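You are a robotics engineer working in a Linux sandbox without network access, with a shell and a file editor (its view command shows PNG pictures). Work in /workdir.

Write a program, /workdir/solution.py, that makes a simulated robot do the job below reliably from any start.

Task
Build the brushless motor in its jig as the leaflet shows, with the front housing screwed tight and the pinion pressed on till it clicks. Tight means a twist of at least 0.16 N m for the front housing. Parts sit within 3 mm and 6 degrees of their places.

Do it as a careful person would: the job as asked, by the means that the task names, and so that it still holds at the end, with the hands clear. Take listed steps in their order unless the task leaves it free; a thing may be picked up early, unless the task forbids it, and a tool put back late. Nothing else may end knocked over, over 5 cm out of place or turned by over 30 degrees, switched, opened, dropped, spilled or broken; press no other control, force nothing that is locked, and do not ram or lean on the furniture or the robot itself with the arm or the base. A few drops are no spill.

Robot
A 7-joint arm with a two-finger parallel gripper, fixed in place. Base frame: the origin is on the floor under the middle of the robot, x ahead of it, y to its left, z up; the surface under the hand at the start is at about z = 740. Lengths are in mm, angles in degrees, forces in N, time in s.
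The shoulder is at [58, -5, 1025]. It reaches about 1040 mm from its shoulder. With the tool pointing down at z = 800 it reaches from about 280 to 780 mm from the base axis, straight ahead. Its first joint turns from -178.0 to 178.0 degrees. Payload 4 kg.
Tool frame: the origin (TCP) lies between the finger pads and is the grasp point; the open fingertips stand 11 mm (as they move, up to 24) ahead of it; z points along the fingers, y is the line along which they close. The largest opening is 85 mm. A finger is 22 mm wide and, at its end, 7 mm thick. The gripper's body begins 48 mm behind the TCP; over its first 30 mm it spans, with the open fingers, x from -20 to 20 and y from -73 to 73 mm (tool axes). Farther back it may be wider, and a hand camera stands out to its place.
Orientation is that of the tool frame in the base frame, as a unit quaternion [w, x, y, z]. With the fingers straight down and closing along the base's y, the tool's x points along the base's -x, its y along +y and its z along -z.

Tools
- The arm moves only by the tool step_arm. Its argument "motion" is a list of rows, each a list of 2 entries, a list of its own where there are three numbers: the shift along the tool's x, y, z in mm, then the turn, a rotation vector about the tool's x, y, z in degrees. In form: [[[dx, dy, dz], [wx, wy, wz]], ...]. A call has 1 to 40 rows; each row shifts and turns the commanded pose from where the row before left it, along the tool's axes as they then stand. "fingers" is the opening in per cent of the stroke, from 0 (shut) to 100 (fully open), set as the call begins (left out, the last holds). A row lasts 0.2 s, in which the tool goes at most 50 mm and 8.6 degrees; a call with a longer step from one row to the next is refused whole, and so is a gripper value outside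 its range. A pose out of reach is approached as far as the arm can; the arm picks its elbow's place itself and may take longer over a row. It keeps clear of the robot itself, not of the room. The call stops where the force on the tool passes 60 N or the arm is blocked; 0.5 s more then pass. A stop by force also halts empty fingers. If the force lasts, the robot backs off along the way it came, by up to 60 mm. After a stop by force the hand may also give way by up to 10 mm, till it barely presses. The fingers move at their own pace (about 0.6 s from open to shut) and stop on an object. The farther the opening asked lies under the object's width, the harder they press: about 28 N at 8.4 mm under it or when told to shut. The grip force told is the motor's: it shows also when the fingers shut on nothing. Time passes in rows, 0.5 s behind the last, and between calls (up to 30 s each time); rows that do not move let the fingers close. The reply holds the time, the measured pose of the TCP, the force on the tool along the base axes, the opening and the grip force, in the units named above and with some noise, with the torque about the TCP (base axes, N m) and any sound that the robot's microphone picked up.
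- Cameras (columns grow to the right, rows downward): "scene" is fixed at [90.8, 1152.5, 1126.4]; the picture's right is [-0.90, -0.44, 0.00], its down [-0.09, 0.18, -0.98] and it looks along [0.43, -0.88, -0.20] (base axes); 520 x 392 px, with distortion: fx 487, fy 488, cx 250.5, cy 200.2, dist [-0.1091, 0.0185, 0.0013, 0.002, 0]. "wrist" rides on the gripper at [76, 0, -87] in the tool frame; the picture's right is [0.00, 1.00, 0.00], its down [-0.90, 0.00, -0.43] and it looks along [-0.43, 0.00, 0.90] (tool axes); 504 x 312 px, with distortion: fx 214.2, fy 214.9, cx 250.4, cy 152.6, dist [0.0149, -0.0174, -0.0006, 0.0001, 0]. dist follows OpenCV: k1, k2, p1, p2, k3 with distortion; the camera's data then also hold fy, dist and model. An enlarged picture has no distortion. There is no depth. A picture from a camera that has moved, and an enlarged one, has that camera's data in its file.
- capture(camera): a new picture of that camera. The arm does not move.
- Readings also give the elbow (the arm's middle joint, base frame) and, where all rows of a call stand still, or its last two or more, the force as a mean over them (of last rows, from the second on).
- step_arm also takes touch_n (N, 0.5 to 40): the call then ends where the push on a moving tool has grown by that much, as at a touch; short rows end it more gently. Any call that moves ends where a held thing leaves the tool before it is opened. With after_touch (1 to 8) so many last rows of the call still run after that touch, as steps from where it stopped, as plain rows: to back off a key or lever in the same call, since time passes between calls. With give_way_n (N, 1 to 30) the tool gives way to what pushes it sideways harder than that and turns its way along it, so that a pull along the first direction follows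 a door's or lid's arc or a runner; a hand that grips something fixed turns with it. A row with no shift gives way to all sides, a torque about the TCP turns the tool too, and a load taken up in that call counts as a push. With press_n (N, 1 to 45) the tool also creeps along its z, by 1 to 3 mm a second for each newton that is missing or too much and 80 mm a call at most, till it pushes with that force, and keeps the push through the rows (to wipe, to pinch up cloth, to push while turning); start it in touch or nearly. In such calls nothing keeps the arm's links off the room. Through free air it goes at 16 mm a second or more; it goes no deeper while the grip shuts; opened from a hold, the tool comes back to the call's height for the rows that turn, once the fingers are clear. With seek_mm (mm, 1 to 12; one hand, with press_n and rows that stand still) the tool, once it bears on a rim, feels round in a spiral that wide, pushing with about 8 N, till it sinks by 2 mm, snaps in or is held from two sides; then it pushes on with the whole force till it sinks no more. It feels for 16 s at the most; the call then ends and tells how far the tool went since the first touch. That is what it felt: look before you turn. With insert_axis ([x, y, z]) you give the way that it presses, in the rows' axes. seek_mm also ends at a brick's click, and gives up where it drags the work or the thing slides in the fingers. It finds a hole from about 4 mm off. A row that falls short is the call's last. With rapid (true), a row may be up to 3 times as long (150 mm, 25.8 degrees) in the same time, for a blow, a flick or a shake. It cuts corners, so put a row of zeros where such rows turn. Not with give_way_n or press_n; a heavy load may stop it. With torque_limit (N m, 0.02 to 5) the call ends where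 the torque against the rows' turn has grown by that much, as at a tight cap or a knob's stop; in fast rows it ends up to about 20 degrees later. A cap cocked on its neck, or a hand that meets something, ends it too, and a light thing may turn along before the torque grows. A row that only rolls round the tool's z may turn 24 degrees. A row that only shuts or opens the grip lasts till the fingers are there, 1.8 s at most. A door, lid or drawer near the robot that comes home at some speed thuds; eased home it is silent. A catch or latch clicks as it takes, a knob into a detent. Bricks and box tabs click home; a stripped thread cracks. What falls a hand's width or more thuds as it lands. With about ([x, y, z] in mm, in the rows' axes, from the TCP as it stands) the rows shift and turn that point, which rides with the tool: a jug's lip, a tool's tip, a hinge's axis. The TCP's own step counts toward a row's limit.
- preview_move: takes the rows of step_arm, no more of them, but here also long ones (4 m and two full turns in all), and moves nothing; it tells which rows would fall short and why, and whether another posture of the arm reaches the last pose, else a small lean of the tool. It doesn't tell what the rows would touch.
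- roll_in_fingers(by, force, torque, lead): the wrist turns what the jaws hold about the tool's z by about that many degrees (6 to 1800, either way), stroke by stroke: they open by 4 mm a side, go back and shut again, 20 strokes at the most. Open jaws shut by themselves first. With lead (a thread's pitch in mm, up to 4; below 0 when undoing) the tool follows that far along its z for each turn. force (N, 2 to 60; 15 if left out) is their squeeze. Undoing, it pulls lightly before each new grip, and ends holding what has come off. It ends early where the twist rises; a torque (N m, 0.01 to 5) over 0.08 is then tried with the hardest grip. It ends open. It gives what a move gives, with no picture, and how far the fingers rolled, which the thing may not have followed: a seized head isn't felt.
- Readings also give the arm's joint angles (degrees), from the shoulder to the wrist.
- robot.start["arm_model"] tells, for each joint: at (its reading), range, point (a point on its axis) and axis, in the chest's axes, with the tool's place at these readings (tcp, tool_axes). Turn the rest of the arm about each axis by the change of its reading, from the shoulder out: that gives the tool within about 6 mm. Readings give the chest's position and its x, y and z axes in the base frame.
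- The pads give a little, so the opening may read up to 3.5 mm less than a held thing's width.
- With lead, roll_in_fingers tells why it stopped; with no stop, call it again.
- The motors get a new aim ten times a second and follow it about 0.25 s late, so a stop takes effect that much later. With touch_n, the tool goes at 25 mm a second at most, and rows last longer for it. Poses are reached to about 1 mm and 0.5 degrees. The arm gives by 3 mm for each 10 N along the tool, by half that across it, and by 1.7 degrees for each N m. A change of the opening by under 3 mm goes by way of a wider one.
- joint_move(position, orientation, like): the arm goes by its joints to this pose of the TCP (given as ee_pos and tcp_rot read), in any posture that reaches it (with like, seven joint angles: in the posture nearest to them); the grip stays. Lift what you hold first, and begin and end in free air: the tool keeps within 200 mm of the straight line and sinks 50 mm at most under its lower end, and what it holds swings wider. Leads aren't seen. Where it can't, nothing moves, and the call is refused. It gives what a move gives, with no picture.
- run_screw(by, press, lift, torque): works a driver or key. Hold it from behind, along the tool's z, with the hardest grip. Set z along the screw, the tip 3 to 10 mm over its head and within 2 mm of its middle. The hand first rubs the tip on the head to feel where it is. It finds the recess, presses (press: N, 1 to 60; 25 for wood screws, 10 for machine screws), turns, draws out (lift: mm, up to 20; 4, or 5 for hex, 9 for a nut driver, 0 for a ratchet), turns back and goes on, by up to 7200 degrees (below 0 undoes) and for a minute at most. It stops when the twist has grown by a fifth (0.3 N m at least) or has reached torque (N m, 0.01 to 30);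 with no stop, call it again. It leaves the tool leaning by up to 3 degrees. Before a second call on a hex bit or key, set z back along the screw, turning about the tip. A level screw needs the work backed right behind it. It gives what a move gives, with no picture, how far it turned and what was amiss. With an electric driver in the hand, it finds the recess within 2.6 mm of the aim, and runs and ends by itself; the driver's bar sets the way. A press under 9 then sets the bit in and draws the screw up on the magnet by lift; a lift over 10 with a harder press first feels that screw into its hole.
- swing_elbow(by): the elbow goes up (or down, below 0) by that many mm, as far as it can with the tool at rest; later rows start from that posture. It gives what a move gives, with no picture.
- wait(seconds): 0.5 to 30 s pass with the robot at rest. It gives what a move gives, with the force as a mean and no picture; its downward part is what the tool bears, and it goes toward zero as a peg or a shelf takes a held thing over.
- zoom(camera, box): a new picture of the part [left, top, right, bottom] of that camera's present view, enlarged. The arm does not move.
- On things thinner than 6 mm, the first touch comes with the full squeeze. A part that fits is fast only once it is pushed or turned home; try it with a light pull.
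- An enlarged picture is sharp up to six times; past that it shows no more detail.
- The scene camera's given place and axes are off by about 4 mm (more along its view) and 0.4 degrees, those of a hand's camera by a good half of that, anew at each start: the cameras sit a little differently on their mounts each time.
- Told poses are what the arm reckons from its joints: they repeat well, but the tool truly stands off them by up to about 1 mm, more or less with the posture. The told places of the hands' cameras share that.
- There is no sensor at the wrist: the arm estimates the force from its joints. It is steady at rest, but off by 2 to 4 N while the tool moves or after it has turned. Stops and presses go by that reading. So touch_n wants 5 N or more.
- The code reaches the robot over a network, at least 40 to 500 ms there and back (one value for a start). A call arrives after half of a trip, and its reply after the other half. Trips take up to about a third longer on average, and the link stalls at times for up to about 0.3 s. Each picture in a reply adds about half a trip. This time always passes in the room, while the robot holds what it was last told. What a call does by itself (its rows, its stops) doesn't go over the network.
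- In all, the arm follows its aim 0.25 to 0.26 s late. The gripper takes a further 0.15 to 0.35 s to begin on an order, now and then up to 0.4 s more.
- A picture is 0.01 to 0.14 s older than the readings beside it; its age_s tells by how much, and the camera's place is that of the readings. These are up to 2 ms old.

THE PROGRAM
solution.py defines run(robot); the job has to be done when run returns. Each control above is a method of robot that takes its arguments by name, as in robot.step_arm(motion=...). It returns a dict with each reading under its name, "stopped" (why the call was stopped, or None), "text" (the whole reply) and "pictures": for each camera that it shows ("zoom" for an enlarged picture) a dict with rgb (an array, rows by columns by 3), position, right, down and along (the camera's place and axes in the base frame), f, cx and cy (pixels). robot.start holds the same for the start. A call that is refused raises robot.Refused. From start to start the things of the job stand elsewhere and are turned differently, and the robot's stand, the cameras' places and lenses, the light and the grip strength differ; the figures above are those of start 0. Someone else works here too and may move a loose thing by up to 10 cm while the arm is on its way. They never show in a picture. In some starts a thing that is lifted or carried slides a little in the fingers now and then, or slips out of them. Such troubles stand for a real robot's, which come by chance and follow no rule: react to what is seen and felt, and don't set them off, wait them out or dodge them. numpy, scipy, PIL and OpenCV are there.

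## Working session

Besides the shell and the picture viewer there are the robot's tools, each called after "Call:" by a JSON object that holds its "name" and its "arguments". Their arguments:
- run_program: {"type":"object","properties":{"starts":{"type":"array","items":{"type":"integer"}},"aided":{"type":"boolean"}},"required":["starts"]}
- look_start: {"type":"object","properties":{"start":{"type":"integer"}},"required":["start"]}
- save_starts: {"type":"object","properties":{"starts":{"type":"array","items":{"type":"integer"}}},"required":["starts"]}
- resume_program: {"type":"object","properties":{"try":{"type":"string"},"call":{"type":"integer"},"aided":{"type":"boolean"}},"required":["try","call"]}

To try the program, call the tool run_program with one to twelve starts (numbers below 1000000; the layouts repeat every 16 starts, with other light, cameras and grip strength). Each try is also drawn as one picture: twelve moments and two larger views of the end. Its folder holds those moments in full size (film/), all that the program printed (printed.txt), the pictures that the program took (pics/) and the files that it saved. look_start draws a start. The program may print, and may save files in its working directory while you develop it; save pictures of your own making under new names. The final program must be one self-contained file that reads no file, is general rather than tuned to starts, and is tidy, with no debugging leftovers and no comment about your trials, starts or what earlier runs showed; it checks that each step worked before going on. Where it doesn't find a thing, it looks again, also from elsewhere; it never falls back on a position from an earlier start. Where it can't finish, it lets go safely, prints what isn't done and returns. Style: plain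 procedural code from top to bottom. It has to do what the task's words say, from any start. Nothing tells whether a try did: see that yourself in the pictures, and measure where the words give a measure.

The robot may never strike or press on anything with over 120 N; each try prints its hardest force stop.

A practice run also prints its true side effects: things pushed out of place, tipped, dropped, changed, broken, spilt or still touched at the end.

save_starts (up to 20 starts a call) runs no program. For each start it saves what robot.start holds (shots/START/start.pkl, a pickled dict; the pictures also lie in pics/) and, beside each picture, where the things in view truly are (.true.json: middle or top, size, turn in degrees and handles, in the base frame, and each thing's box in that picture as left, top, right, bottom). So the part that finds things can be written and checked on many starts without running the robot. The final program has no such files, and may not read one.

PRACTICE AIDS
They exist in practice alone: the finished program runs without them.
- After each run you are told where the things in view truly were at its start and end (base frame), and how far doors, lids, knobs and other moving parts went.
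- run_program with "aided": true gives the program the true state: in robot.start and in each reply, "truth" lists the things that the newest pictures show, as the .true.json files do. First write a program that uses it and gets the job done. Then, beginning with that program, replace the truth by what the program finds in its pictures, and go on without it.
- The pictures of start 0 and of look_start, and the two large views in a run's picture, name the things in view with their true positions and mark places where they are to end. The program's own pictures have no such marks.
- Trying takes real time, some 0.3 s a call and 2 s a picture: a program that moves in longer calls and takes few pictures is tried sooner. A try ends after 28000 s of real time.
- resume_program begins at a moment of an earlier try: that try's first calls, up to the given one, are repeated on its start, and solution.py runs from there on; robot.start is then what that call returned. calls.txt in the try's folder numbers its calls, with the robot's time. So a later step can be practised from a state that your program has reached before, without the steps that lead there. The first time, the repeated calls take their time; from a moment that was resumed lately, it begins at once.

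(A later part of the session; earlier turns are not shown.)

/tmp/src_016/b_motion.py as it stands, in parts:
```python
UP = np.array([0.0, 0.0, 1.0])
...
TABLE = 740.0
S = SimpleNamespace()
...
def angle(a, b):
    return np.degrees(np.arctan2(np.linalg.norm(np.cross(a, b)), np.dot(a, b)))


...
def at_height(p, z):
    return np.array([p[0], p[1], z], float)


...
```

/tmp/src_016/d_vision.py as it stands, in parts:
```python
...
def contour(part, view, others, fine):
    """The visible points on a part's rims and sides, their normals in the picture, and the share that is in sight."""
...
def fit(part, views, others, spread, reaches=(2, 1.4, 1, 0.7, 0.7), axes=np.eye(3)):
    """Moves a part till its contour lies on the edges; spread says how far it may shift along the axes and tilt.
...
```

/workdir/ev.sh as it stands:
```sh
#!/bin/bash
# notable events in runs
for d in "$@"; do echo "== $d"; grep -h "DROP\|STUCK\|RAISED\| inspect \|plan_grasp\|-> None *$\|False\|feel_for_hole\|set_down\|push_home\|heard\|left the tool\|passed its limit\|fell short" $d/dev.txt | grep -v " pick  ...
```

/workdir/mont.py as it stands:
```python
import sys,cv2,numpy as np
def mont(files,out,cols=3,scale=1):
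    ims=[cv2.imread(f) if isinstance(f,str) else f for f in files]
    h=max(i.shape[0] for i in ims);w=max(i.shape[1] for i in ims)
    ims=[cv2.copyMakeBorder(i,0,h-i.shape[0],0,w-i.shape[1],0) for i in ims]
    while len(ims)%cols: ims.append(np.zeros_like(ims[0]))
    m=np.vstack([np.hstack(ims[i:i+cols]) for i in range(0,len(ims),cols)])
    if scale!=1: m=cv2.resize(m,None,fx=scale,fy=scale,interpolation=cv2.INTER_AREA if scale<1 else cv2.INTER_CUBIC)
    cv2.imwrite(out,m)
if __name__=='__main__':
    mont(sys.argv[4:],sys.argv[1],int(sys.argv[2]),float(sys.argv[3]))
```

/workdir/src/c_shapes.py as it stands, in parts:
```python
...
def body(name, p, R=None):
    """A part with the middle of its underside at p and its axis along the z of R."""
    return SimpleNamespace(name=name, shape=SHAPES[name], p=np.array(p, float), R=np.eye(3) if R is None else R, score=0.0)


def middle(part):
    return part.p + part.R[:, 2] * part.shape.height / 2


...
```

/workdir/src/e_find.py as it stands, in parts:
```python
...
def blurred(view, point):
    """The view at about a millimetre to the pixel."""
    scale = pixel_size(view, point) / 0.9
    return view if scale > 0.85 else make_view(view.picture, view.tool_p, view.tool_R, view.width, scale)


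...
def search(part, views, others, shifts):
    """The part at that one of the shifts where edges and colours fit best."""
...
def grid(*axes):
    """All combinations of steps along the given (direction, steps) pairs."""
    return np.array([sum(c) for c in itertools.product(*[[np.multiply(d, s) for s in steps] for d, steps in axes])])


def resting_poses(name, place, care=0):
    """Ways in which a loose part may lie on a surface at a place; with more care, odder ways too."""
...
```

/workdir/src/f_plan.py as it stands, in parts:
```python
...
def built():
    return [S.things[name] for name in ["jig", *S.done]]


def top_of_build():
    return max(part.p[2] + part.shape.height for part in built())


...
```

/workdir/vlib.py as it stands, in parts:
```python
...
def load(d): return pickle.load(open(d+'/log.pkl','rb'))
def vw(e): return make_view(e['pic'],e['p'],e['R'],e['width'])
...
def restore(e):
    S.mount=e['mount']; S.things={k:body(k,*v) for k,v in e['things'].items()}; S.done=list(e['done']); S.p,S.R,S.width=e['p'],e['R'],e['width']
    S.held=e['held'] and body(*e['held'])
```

View /workdir/pics/a.png

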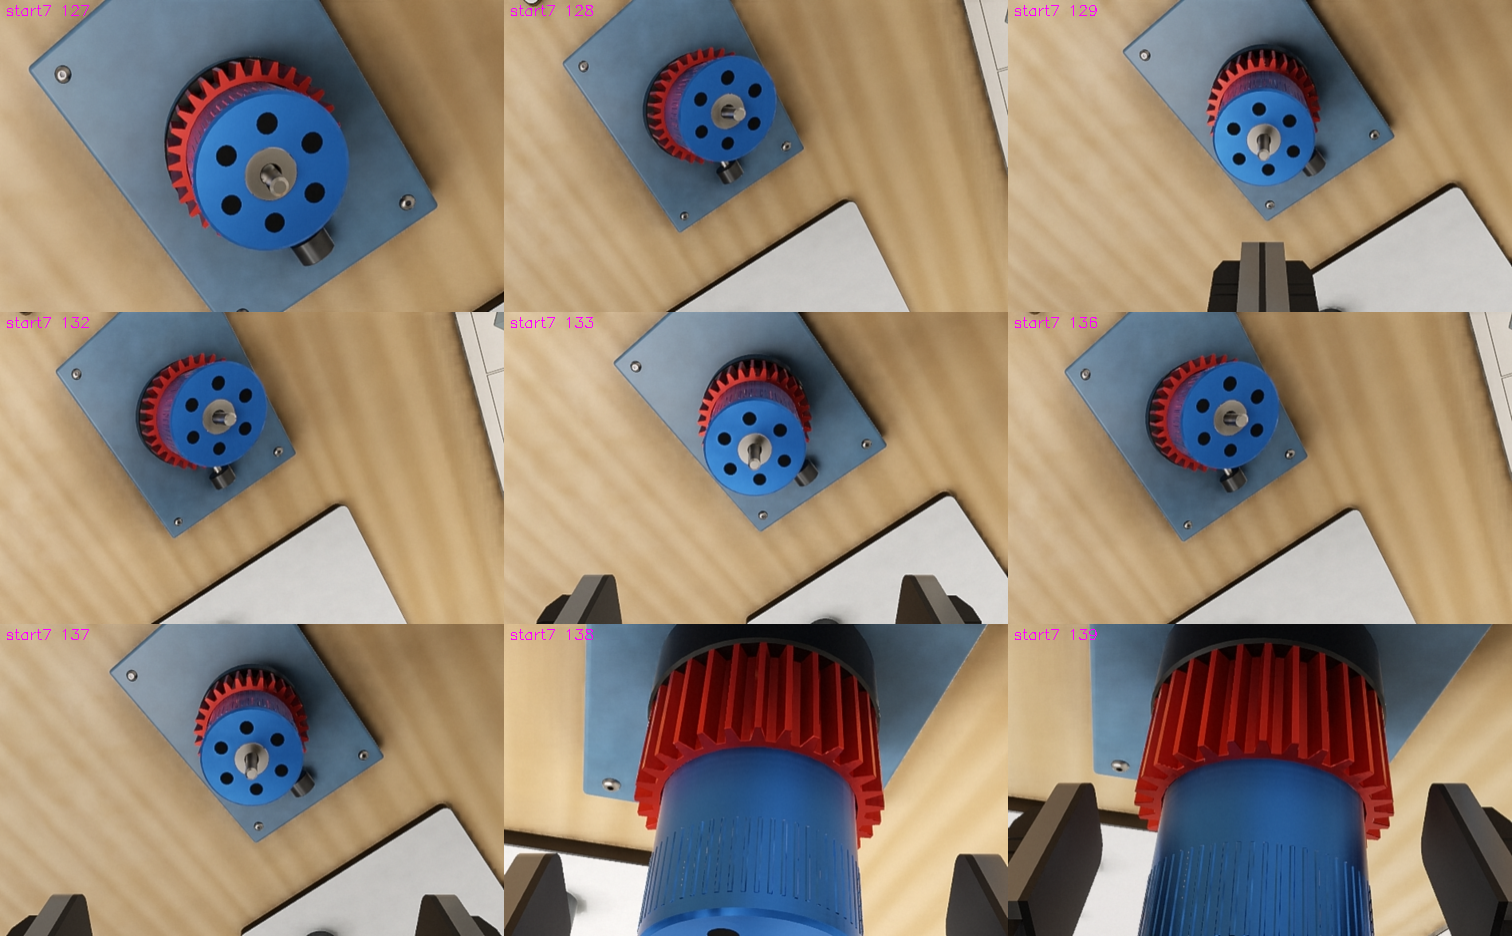

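```bash
cd /workdir && cat > /tmp/d1.py <<'EOF'
exec(open('/workdir/vlib.py').read())
L=load('runs/017_start7')
restore(L[128]); views=[vw(L[128]),vw(L[129])]
name='heat sink'; place=middle(S.things[name]); print(place,S.things['jig'].p)
levels=np.arange(15, top_of_build() - TABLE + 10, 18); steps=np.arange(-15, 16, 1.5)
shifts = grid(([1, 0, 0], steps), ([0, 1, 0], steps), (UP, [-8, -4, 0, 4, 9]))
poses=[pose for level in levels for pose in resting_poses(name, at_height(place, TABLE + level + 8), 1)]
rough = [blurred(view, middle(poses[0])) for view in views]
ranked = sorted((search(pose, rough, built(), shifts) for pose in poses), key=lambda part: -part.score)
for i,p in enumerate(ranked[:60]):
    if i<8 or angle(p.R[:,2],UP)%180<1 or angle(p.R[:,2],UP)>179: print(i,middle(p).round(1),round(angle(p.R[:,2],UP)),round(p.score,3))
t=body(name,S.things['jig'].p+37*UP)
print('true rough',search(t,rough,built(),np.zeros((1,3))).score, 'fit',fit(t,views,built(),(1,1,2,2,2)).score, [contour(t,v,built(),False)[2] for v in rough])
p=fit(t,rough,built(),(6,6,6,12,12),(3.5,2.5,1.8)); print(middle(p),angle(p.R[:,2],UP),p.score)
p=fit(p,views,built(),(6,6,6,12,12)); print(middle(p),angle(p.R[:,2],UP),p.score)
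EOF
OMP_NUM_THREADS=1 python /tmp/d1.py
```

```text
[595.11407894  69.50210656 753.        ] [595.68797661  69.52338551 739.9518193 ]
0 [593.6  69.5 784. ] 90 0.433
1 [593.6  69.5 788. ] 90 0.419
2 [593.6  71.  792.9] 17 0.414
3 [593.6  71.  792.9] 163 0.406
4 [593.6  69.5 784. ] 90 0.4
5 [595.1  69.5 787.9] 163 0.4
6 [595.1  69.5 787.9] 17 0.399
7 [593.6  69.5 784. ] 90 0.393
22 [593.6  71.  803. ] 0 0.353
24 [596.6  66.5 780. ] 0 0.353
25 [593.6  71.  803. ] 180 0.353
27 [596.6  66.5 780. ] 180 0.349
52 [595.1  69.5 804. ] 0 0.311
54 [595.1  69.5 804. ] 180 0.308
true rough 0.38766984814129035 fit 0.6986522509611977 [1.0, 1.0]
[594.77472977  70.35851977 790.45296703] 3.3100272157801967 0.3886707769579086
[595.27483114  70.37635009 790.09303323] 1.7616516296426883 0.6917172489646094
```

```bash
cd /workdir && W=220 ./ev.sh runs/017_start8 runs/017_start4 | head -90
```

```text
== runs/017_start8
  69.5 insp <sensor disc [546.2, 222.6, 748.1] tilt 0.0 b-177 s 0.68 err[0.2, 0.6, 0.1] t0 y-117>  
  80.2 pick RAISED Again('the sensor disc is no longer where it was')
  90.6 insp None
 113.2 insp <sensor disc [458.1, 241.4, 748.3] tilt 0.0 b-139 s 0.70 err[0.1, 0.4, 0.3] t0 y-117>
 133.9 DROP sensor disc t 0.73 height 62
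 143.8 insp None
 166.9 insp <sensor disc [558.2, 143.9, 751.0] tilt 128.2 b39 s 0.74 err[0.2, 0.9, -0.0] t129 y-51>
 166.9    plan <grip w 15 slant 0 roll -68 open 31 cost 166>  
 182.4 pick RAISED Again("the fingers didn't close on the sensor disc")
 198.6 insp <sensor disc [568.0, 151.3, 750.9] tilt 128.2 b39 s 0.73 err[1.0, 0.3, -0.1] t129 y-51>
 198.6    plan <grip w 34 slant 0 roll -7 open 50 cost 230>  
 218.8 pick RAISED Again("the fingers didn't close on the sensor disc")
 235.3 insp <sensor disc [566.5, 153.3, 751.4] tilt 128.2 b49 s 0.71 err[0.5, 0.3, 0.4] t129 y-40>
 235.3    plan <grip w 34 slant 0 roll 33 open 42 cost 246>  
 275.6 set_down  -> None  
 283.0 insp <sensor disc [516.8, 227.2, 747.7] tilt 0.0 b179 s 0.73 err[0.8, 0.2, -0.3] t0 y37>
 328.4 insp <stator [467.1, 88.7, 761.5] tilt 0.0 b-156 s 0.64 err[0.1, -0.3, -0.5] t0 y70>
 349.3 DROP stator t 0.24 height 37
 360.3 insp None
 391.3 insp <stator [503.1, 95.8, 761.5] tilt 0.0 b159 s 0.62 err[0.1, 0.8, -0.5] t0 y68>
 446.2 insp <rotor [774.7, 191.7, 776.2] tilt 0.0 b-177 s 0.63 err[0.7, 0.7, -0.8] t0 y179>
 446.2    plan <grip w 5 slant 10 roll -34 open 21 cost 8>  
== runs/017_start4
  80.0 insp <sensor disc [699.9, 243.5, 748.3] tilt 0.0 b134 s 0.71 err[-0.1, -0.5, 0.3] t0 y40>  
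 105.5 DROP sensor disc t 0.78 height 69
 129.7 insp <sensor disc [636.3, 227.7, 775.6] tilt 42.7 b16 s 0.56 err[0.3, -0.3, 0.6] t44 y51>
 129.7    plan <grip w 16 slant 5 roll -5 open 32 cost 49>  
 181.0 set_down  -> None  
 187.2 insp <sensor disc [486.0, 189.3, 748.6] tilt 0.0 b-126 s 0.72 err[-0.0, 0.3, 0.6] t0 y-39>  
 230.7 insp <stator [687.2, 464.7, 769.6] tilt 0.0 b168 s 0.66 err[1.2, 0.7, -0.4] t0 y-103>
 230.7    plan <grip w 35 slant 15 roll -19 open 51 cost 12>  
 258.9 DROP stator t 0.99 height 67
 304.6 insp <stator [591.8, 217.3, 805.6] tilt 16.3 b-142 s 0.62 err[-0.2, 0.3, -0.4] t16 y-97>
 304.6    plan <grip w 35 slant 16 roll -92 open 51 cost 4>  
 334.9 pick RAISED Again('the stator is held fast')
 343.5 insp <stator [592.6, 217.1, 806.6] tilt 17.3 b-145 s 0.64 err[0.6, 0.1, 0.6] t16 y-97>
 343.5    plan <grip w 35 slant 17 roll -67 open 51 cost 6>  
 469.2 insp <rotor [452.7, 359.7, 776.9] tilt 0.0 b-120 s 0.68 err[-0.3, -0.3, -0.1] t0 y95>
 488.9 DROP rotor t 0.35 height 56
 498.9 insp None
 511.4 insp <rotor [486.6, 324.1, 776.4] tilt 0.0 b-161 s 0.70 err[0.6, 0.1, -0.6] t0 y102>
 557.8 insp <cooling fan [547.0, -53.1, 761.7] tilt 0.0 b104 s 0.82 err[0.0, -0.1, 0.7] t0 y-87>
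 591.2 DROP cooling fan t 1.00 height 123
 601.5 insp <cooling fan [596.8, 220.2, 829.3] tilt 0.0 b-162 s 0.81 err[0.8, 0.2, 1.3] t0 y-77>
 612.2 insp <front housing [637.8, 43.2, 776.4] tilt 0.0 b126 s 0.78 err[0.8, 0.2, 0.4] t0 y-106>
 631.1 DROP front housing t 0.49 height 91
 641.3 insp None
 674.3 insp <front housing [585.9, 92.5, 768.0] tilt 78.2 b-85 s 0.79 err[-0.1, 0.5, -0.0] t78 y-3>
 674.3    plan <grip w 45 slant 24 roll -59 open 61 cost 57>  
 719.9 set_down  -> None  
 727.5 insp <front housing [489.7, 153.9, 768.2] tilt 0.0 b159 s 0.75 err[0.7, -0.1, 0.2] t0 y-30>
 931.8 insp <heat sink [347.9, 375.8, 753.2] tilt 0.0 b121 s 0.85 err[0.9, -0.2, 0.2] t0 y59>
 961.1 DROP heat sink t 1.00 height 124
 970.7 insp <heat sink [595.5, 219.2, 792.2] tilt 4.9 b101 s 0.66 err[0.5, -0.8, 2.2] t0 y30>
 985.3 insp <pinion [632.3, -56.6, 755.9] tilt 0.0 b-120 s 0.85 err[0.3, -0.6, -0.1] t0 y-87>
1009.4 DROP pinion t 0.77 height 116
1019.8 insp None
1044.7 insp <pinion [603.2, 102.0, 747.5] tilt 180.0 b-17 s 0.72 err[0.2, 0.0, -0.5] t180 y78>
1044.7    plan <grip w 20 slant 20 roll 43 open 36 cost 306>
1096.6 set_down  -> None  
1119.7 insp <pinion [489.0, 122.5, 750.1] tilt 60.6 b106 s 0.71 err[-0.0, -0.5, 0.1] t61 y-114>
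1119.7    plan <grip w 20 slant 46 roll -151 open 36 cost 32>  
1183.5 push_home <pinion [595.7, 220.2, 853.4] tilt 0.5 b-57 s 0.81 err[0.7, 0.2, 1.4] t0 y-133> -> None  
```

```bash
cd /workdir && awk '$1>166 && $1<284' runs/017_start8/dev.txt | cut -c1-230; echo; awk '$1>304 && $1<470' runs/017_start4/dev.txt | cut -c1-230
```

```text
 166.9    #92 zoom 31
 166.9 inspect sensor disc -> <sensor disc [558.2, 143.9, 751.0] tilt 128.2 b39 s 0.74 err[0.2, 0.9, -0.0] t129 y-51> (3.1s) 
 166.9 plan_grasp <sensor disc [558.2, 143.9, 751.0] tilt 128.2 b39 s 0.74 err[0.2, 0.9, -0.0] t129 y-51> -> <grip w 15 slant 0 roll -68 open 31 cost 166>  
 166.9    #93 step_arm {'fingers': 37.294117647058826} [635.9, 218.8, 869.6] F [-0.5, -1.3, -1.5] Mz 0.08 w 32.0 0.1 q [21, 50, 1, 61, -1, 69, -72]
 171.3    #95 zoom 32
 171.3 find_again <sensor disc [558.2, 143.9, 751.0] tilt 128.2 b39 s 0.74 err[0.2, 0.9, -0.0] t129 y-51> -> <sensor disc [558.0, 143.5, 750.9] tilt 128.1 b39 s 0.64 err[-0.0, 0.5, -0.1] t129 y-51>  
 173.2    #98 step_arm {'touch_n': 7} [557.7, 143.4, 782.7] F [-1.6, -0.4, 0.7] Mz 0.1 w 32.0 0.0 q [16, 46, 0, 90, -1, 44, -67]
 175.6    #99 zoom 33
 175.6 find_again <sensor disc [558.0, 143.5, 750.9] tilt 128.1 b39 s 0.64 err[-0.0, 0.5, -0.1] t129 y-51> -> <sensor disc [558.0, 143.5, 750.9] tilt 128.1 b39 s 0.63 err[-0.0, 0.5, -0.1] t129 y-51>  
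 176.6    #101 step_arm {'fingers': 0.0} [558.4, 143.3, 788.9] F [-3.5, -0.9, 10.4] Mz 0.22 w 5.6 34.9 q [16, 45, 0, 90, 0, 45, -67]
 178.2    #102 step_arm {'fingers': 37.294117647058826} [558.7, 143.5, 790.4] F [-1.2, -0.5, 0.2] Mz 0.12 w 32.0 0.2 q [16, 45, 0, 90, -1, 45, -67]
 182.4 pick RAISED Again("the fingers didn't close on the sensor disc")
 187.8    #106 zoom 34
 187.8 check_jig  -> None  
 189.6    #108 zoom 35
 191.4    #110 zoom 36
 194.4    #112 zoom 37
 198.6    #115 zoom 38
 198.6 inspect sensor disc -> <sensor disc [568.0, 151.3, 750.9] tilt 128.2 b39 s 0.73 err[1.0, 0.3, -0.1] t129 y-51> (1.7s) 
 198.6 plan_grasp <sensor disc [568.0, 151.3, 750.9] tilt 128.2 b39 s 0.73 err[1.0, 0.3, -0.1] t129 y-51> -> <grip w 34 slant 0 roll -7 open 50 cost 230>  
 198.6    #116 step_arm {'fingers': 59.76470588235294} [644.1, 227.3, 870.2] F [-1.5, 0.1, 0.6] Mz -0.02 w 50.8 0.0 q [21, 52, 1, 58, -1, 70, -71]
 205.2    #118 zoom 39
 205.2 find_again <sensor disc [568.0, 151.3, 750.9] tilt 128.2 b39 s 0.73 err[1.0, 0.3, -0.1] t129 y-51> -> <sensor disc [567.6, 151.1, 750.9] tilt 128.2 b39 s 0.72 err[0.6, 0.1, -0.1] t129 y-51>  
 206.2    #120 step_arm {'touch_n': 7} [564.0, 148.2, 768.0] F [-0.7, 0.4, 0.4] Mz -0.1 w 50.8 0.0 q [16, 48, 0, 89, 0, 43, -8]
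 209.5    #121 zoom 40
 209.5 find_again <sensor disc [567.6, 151.1, 750.9] tilt 128.2 b39 s 0.72 err[0.6, 0.1, -0.1] t129 y-51> -> <sensor disc [567.9, 150.8, 750.9] tilt 128.3 b39 s 0.69 err[0.9, -0.2, -0.1] t129 y-51>  
 213.7    #127 step_arm {'fingers': 0.0} [564.0, 146.9, 768.8] F [0.0, 0.4, 0.1] Mz -0.11 w 28.4 35.5 q [16, 48, 0, 90, 0, 43, -7]
 215.6    #128 step_arm {'fingers': 59.76470588235294} [564.0, 146.9, 768.8] F [0.1, 0.4, -0.1] Mz -0.12 w 51.2 0.1 q [16, 48, 0, 90, 0, 43, -7]
 218.8 pick RAISED Again("the fingers didn't close on the sensor disc")
 223.5    #132 zoom 41
 223.5 check_jig  -> None  
 225.1    #134 zoom 42
 226.9    #136 zoom 43
 231.5    #138 zoom 44
 235.3    #141 zoom 45
 235.3 inspect sensor disc -> <sensor disc [566.5, 153.3, 751.4] tilt 128.2 b49 s 0.71 err[0.5, 0.3, 0.4] t129 y-40> (1.7s) 
 235.3 plan_grasp <sensor disc [566.5, 153.3, 751.4] tilt 128.2 b49 s 0.71 err[0.5, 0.3, 0.4] t129 y-40> -> <grip w 34 slant 0 roll 33 open 42 cost 246>  
 235.3    #142 step_arm {'fingers': 50.35294117647059} [626.5, 242.5, 870.5] F [-0.1, -0.1, -0.4] Mz -0.05 w 43.2 0.1 q [24, 50, 2, 61, -2, 68, -62]
 243.8    #144 zoom 46
 243.8 find_again <sensor disc [566.5, 153.3, 751.4] tilt 128.2 b49 s 0.71 err[0.5, 0.3, 0.4] t129 y-40> -> <sensor disc [566.1, 153.1, 751.4] tilt 128.2 b49 s 0.72 err[0.1, 0.1, 0.4] t129 y-40>  
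 244.9    #146 step_arm {'touch_n': 7} [562.4, 149.1, 775.7] F [0.1, -0.5, 0.7] Mz 0.11 w 43.2 0.2 q [16, 47, -1, 90, 2, 44, 32]
 247.7    #147 zoom 47
 247.7 find_again <sensor disc [566.1, 153.1, 751.4] tilt 128.2 b49 s 0.72 err[0.1, 0.1, 0.4] t129 y-40> -> <sensor disc [566.7, 153.4, 751.4] tilt 128.3 b49 s 0.74 err[0.7, 0.4, 0.4] t129 y-40>  
 252.2    #153 step_arm {'fingers': 0.0} [563.2, 149.9, 775.9] F [0.4, 0.7, 0.3] Mz -0.04 w 34.8 35.6 q [16, 47, -2, 89, 2, 44, 32]
 253.8    #154 step_arm {'touch_n': 8} [563.3, 150.1, 798.3] F [-0.1, -0.3, -1.5] Mz -0.04 w 34.8 35.9 q [15, 45, -2, 89, 2, 47, 32]
 255.7 pick  -> None  held <sensor disc [4.9, 0.0, 24.5] tilt 51.7 b-0 s 0.00> world <sensor disc [566.5, 153.9, 773.8] tilt 128.2 b50 s 0.00 err[0.5, 0.9, 0.8] t129 y-41>
 255.7 insert  -> False  
 265.6    #160 step_arm {'touch_n': 8} [513.4, 227.8, 788.0] F [-0.7, 0.1, 1.7] Mz 0.19 w 34.8 35.4 q [-2, 65, -3, 77, -46, 78, 145]
 267.2    #161 step_arm {'touch_n': 6} [514.1, 227.4, 769.4] F [-0.6, -1.2, -0.1] Mz -0.07 w 34.8 35.3 q [-1, 67, -2, 76, -47, 78, 146] stopped in row 16: the force on the tool changed by as much as was asked; the commanded pose n
 272.2    #163 step_arm {'fingers': 55.05882352941176} [514.1, 227.5, 769.6] F [-0.3, -0.7, -0.8] Mz -0.06 w 46.8 0.0 q [-1, 67, -2, 76, -47, 77, 146]
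 275.6 set_down  -> None  
 281.2    #168 zoom 48
 283.0    #170 zoom 49
 283.0 inspect sensor disc -> <sensor disc [516.8, 227.2, 747.7] tilt 0.0 b179 s 0.73 err[0.8, 0.2, -0.3] t0 y37> (6.4s) 
 283.0 plan_grasp <sensor disc [516.8, 227.2, 747.7] tilt 0.0 b179 s 0.73 err[0.8, 0.2, -0.3] t0 y37> -> <grip w 16 slant 0 roll 90 open 32 cost 3>  
 283.0    #171 step_arm {'fingers': 37.64705882352941} [433.9, 197.7, 870.0] F [-1.1, -0.2, -2.4] Mz -0.05 w 31.6 0.2 q [25, 28, -3, 106, 2, 46, 90]

 304.6    #172 zoom 41
 304.6 inspect stator -> <stator [591.8, 217.3, 805.6] tilt 16.3 b-142 s 0.62 err[-0.2, 0.3, -0.4] t16 y-97> (27.6s) 
 304.6 plan_grasp <stator [591.8, 217.3, 805.6] tilt 16.3 b-142 s 0.62 err[-0.2, 0.3, -0.4] t16 y-97> -> <grip w 35 slant 16 roll -92 open 51 cost 4>  
 304.6    #173 step_arm {'fingers': 60.0} [588.7, 226.3, 894.4] F [0.1, 0.6, 1.0] Mz 0.17 w 50.7 0.1 q [23, 43, 0, 71, 0, 66, -91]
 320.7    #175 zoom 42
 320.7 find_again <stator [591.8, 217.3, 805.6] tilt 16.3 b-142 s 0.62 err[-0.2, 0.3, -0.4] t16 y-97> -> <stator [591.7, 217.3, 805.6] tilt 16.3 b-142 s 0.79 err[-0.3, 0.3, -0.4] t16 y-97>  
 321.9    #177 step_arm {'touch_n': 7} [586.5, 212.5, 829.2] F [-2.1, 1.4, -0.7] Mz -0.2 w 50.7 0.0 q [19, 39, 0, 96, -11, 30, -91]
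 325.0    #178 zoom 43
 325.0 find_again <stator [591.7, 217.3, 805.6] tilt 16.3 b-142 s 0.79 err[-0.3, 0.3, -0.4] t16 y-97> -> <stator [591.5, 217.4, 805.6] tilt 16.3 b-142 s 0.78 err[-0.5, 0.4, -0.4] t16 y-97>  
 327.8    #182 step_arm {'fingers': 0.0} [586.4, 213.0, 829.7] F [-0.8, 1.2, -0.3] Mz -0.25 w 33.9 42.6 q [19, 39, 0, 96, -12, 30, -91]
 329.4    #183 step_arm {'touch_n': 8} [586.4, 213.0, 829.9] F [0.6, -0.2, -0.2] Mz 0.01 w 33.9 42.8 q [19, 39, 1, 96, -12, 30, -91] stopped in row 4: the force on the tool changed by as much as was asked; the commanded pose now l
 331.7    #185 step_arm {'fingers': 60.0} [586.4, 213.0, 829.9] F [0.2, -0.1, -0.1] Mz 0.0 w 51.1 0.1 q [19, 39, 1, 96, -12, 30, -91]
 334.9 pick RAISED Again('the stator is held fast')
 339.4    #189 zoom 44
 339.4 check_jig  -> None  
 341.5    #191 zoom 45
 343.5    #193 zoom 46
 343.5 inspect stator -> <stator [592.6, 217.1, 806.6] tilt 17.3 b-145 s 0.64 err[0.6, 0.1, 0.6] t16 y-97> (9.1s) 
 343.5 plan_grasp <stator [592.6, 217.1, 806.6] tilt 17.3 b-145 s 0.64 err[0.6, 0.1, 0.6] t16 y-97> -> <grip w 35 slant 17 roll -67 open 51 cost 6>  
 355.8    #195 zoom 47
 355.8 find_again <stator [592.6, 217.1, 806.6] tilt 17.3 b-145 s 0.64 err[0.6, 0.1, 0.6] t16 y-97> -> <stator [592.2, 216.9, 806.6] tilt 17.2 b-145 s 0.71 err[0.2, -0.1, 0.6] t16 y-97>  
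 360.8    #201 step_arm {'touch_n': 7} [586.7, 212.4, 830.1] F [-0.2, 0.5, -0.4] Mz 0.07 w 51.1 0.1 q [19, 38, 0, 98, -9, 27, -67]
 363.8    #202 zoom 48
 363.8 find_again <stator [592.2, 216.9, 806.6] tilt 17.2 b-145 s 0.71 err[0.2, -0.1, 0.6] t16 y-97> -> <stator [592.1, 216.5, 806.6] tilt 17.2 b-145 s 0.70 err[0.1, -0.5, 0.6] t16 y-97>  
 385.7    #208 step_arm {'fingers': 0.0} [585.8, 212.7, 830.9] F [0.6, 0.0, -0.4] Mz 0.06 w 33.9 42.6 q [19, 38, 0, 98, -9, 28, -67]
 391.2    #209 step_arm {'touch_n': 8} [585.9, 212.6, 853.1] F [-2.0, 1.0, -4.1] Mz -0.13 w 33.9 41.7 q [19, 36, 0, 97, -9, 31, -67]
 414.1 pick  -> None (50.0s) held <stator [0.6, 0.0, 25.4] tilt 179.8 b-180 s 0.00> world <stator [592.3, 216.5, 828.8] tilt 17.1 b-145 s 0.00 err[0.3, -0.5, 0.8] t16 y-97>
 448.0    #213 zoom 49
 448.0 see_hold <> -> True  held <stator [1.2, 0.2, 25.8] tilt 179.8 b179 s 0.00> world <stator [560.5, 247.5, 826.1] tilt 0.2 b-110 s 0.00 err[1.5, -0.5, 1.1] t2 y-81>
 448.0 find_again <jig [595.3, 220.2, 765.2] tilt 0.0 b0 s 0.00 err[0.3, 0.2, 0.2] t0 y-90> -> <jig [595.5, 219.9, 765.2] tilt 0.0 b162 s 0.61 err[0.5, -0.1, 0.2] t0 y-90>  
 448.0 aim_over_jig  -> [595.5, 219.9, 740.1] (2.8s) 
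 453.0    #217 step_arm {'touch_n': 7} [595.4, 220.0, 831.9] F [1.1, -1.5, -0.8] Mz 0.01 w 33.9 42.0 q [23, 48, 1, 74, -1, 58, -59]
 455.0 lower_to 43 -> True  
 455.0    #218 step_arm {'touch_n': 7} [595.4, 220.2, 826.7] F [0.8, -2.4, 0.8] Mz 0.09 w 33.9 41.6 q [23, 48, 1, 74, -1, 57, -59]
 456.4 lower_to 37 -> True  
 456.4    #219 step_arm {'fingers': 54.0} [595.4, 220.3, 826.7] F [-0.1, 0.2, -0.8] Mz 0.04 w 46.4 0.1 q [23, 48, 1, 74, -1, 57, -59]
 459.9 insert  -> True (88.6s) 
 461.5    #222 zoom 50
 463.5    #224 zoom 51
 463.5 look_at_build stator -> <stator [595.4, 220.6, 800.0] tilt 0.3 b119 s 0.80 err[0.4, -0.4, 0.0] t0 y-81>  
 467.3    #227 zoom 52
 469.2    #229 zoom 53
 469.2 inspect rotor -> <rotor [452.7, 359.7, 776.9] tilt 0.0 b-120 s 0.68 err[-0.3, -0.3, -0.1] t0 y95> (1.6s) 
 469.2 plan_grasp <rotor [452.7, 359.7, 776.9] tilt 0.0 b-120 s 0.68 err[-0.3, -0.3, -0.1] t0 y95> -> <grip w 5 slant 0 roll -45 open 21 cost 0>  
 469.2    #230 step_arm {'fingers': 24.705882352941178} [444.4, 360.1, 873.3] F [0.9, -1.3, -0.6] Mz 0.07 w 21.4 0.0 q [43, 39, 0, 84, 0, 57, -46]
```

```bash
cd /workdir && sed -n 422,436p runs/017_start7/dev.txt | cut -c1-420; head -c 1500 runs/017_start7/calls.txt; grep -n "^ *65[0-9]" runs/017_start7/calls.txt | cut -c1-300; cat runs/017_start7/printed.txt
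```

```text
1131.2    #649 step_arm {'fingers': 0.0} [594.4, 75.0, 815.5] F [-0.2, -0.7, 0.8] Mz 0.07 w 58.1 34.1 q [21, 49, 0, 81, 28, 60, 65]
1133.3    #650 step_arm {'touch_n': 8} [594.3, 75.6, 830.8] F [-3.4, -0.9, 0.8] Mz 0.04 w 45.1 33.2 q [21, 47, 0, 82, 29, 60, 65] stopped in row 12: the force on the tool changed by as much as was asked; the commanded pose now lies on the row's line, as far along as the tool got
1136.3 pick RAISED Again('the heat sink slipped out of the fingers')
1143.2    #654 zoom 140
1154.2    #656 zoom 141
1155.9    #658 joint_move {'position': [626.035667346167, -65.50006899874698, 1040.0]} [627.2, -65.6, 1064.3] F [0.9, -0.5, -2.3] Mz 0.16 w 0.0 27.2 q [-5, 36, 4, 52, -2, 91, -89] heard: thud stopped: the held thing left the tool; the commanded pose is now the measured one
1157.6 find_jig RAISED Again('the hand was stopped on its way')
1157.6 check_jig RAISED Again('the hand was stopped on its way')
1162.4    #662 zoom 142
1165.0    #664 zoom 143
1168.7    #667 zoom 144
1168.7 find_jig 11.41 -> [626.9, -97.5, 740.0]  
1171.8    #669 zoom 145
1171.8 check_jig  -> None  
1175.4    #672 zoom 146
1 4.0 s joint_move
2 4.1 s zoom
3 6.4 s joint_move
4 6.5 s zoom
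5 8.8 s joint_move
6 8.9 s zoom
7 10.6 s joint_move
8 10.7 s zoom
9 12.3 s joint_move
10 12.4 s zoom
11 14.2 s joint_move
12 14.3 s zoom
13 16.7 s joint_move
14 16.8 s zoom
15 18.4 s joint_move
16 18.5 s zoom
17 38.6 s joint_move
18 40.2 s joint_move
19 42.3 s joint_move
20 43.7 s joint_move
21 43.9 s zoom
22 50.8 s joint_move
23 50.9 s zoom
24 58.6 s joint_move
25 58.7 s zoom
26 63.8 s joint_move
27 65.6 s joint_move
28 65.8 s zoom
29 67.5 s joint_move
30 67.6 s zoom
31 71.9 s step_arm
32 73.4 s joint_move
33 73.5 s zoom
34 74.4 s step_arm
35 75.2 s step_arm
36 76.0 s step_arm
37 76.8 s step_arm
38 79.3 s step_arm
39 79.4 s zoom
40 80.3 s step_arm
41 81.1 s step_arm
42 81.9 s step_arm
43 82.7 s step_arm
44 83.5 s step_arm
45 85.2 s step_arm
46 87.0 s step_arm
47 88.0 s step_arm
48 89.3 s joint_move
49 90.4 s joint_move
50 91.3 s step_arm
51 92.5 s step_arm
52 94.1 s step_arm
53 95.7 s step_arm
54 97.7 s step_arm
55 99.2 s joint_move
56 99.3 s zoom
57 101.0 s joint_move
58 101.1 s zoom
59 102.8 s joint_move
60 102.9 s zoom
61 111.3 s joint_move
62 116.6 s joint_move
63 116.7 s zoom
64 119.1 s joint_move
65 119.2 s zoom
66 121.5 s joint_move
67 123.1 s joint_move
68 123.2 s zoom
69 126.5 s joint_move
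70 128.1 s joint_move
71 128.2 s zoom
72 129.9 s joint_move
73 130.0 s zoom
74 134.5 s step_arm
75 139.1 s joint_move
76 139.2 s zoom
77 140.2 s step_arm
78 141.7 s step_arm
79 142.6 s step_arm
80 143.3 s step_arm
81 650:650 1136.3 s step_arm
651:651 1140.0 s step_arm
652:652 1141.6 s joint_move
653:653 1143.2 s joint_move
654:654 1143.3 s zoom
655:655 1154.2 s joint_move
656:656 1154.3 s zoom
657:657 1155.9 s joint_move
658:658 1157.6 s joint_move
659:659 1159.4 s step_arm
the sensor disc slipped out of the fingers; looking again
the sensor disc is in place
the stator slipped out of the fingers; looking again
the stator is in place
the rotor slipped out of the fingers; looking again
the rotor is in place
the cooling fan slipped out of the fingers; looking again
the cooling fan is in place
the front housing slipped out of the fingers; looking again
the front housing is in place
the heat sink slipped out of the fingers; looking again
the heat sink is no longer where it was; looking again
the heat sink is no longer where it was; looking again
the heat sink slipped out of the fingers; looking again
the hand was stopped on its way; looking again
STUCK the heat sink is nowhere to be seen
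the pinion slipped out of the fingers; looking again
recovered pinion
aborted. Not done: heat sink, pinion
```

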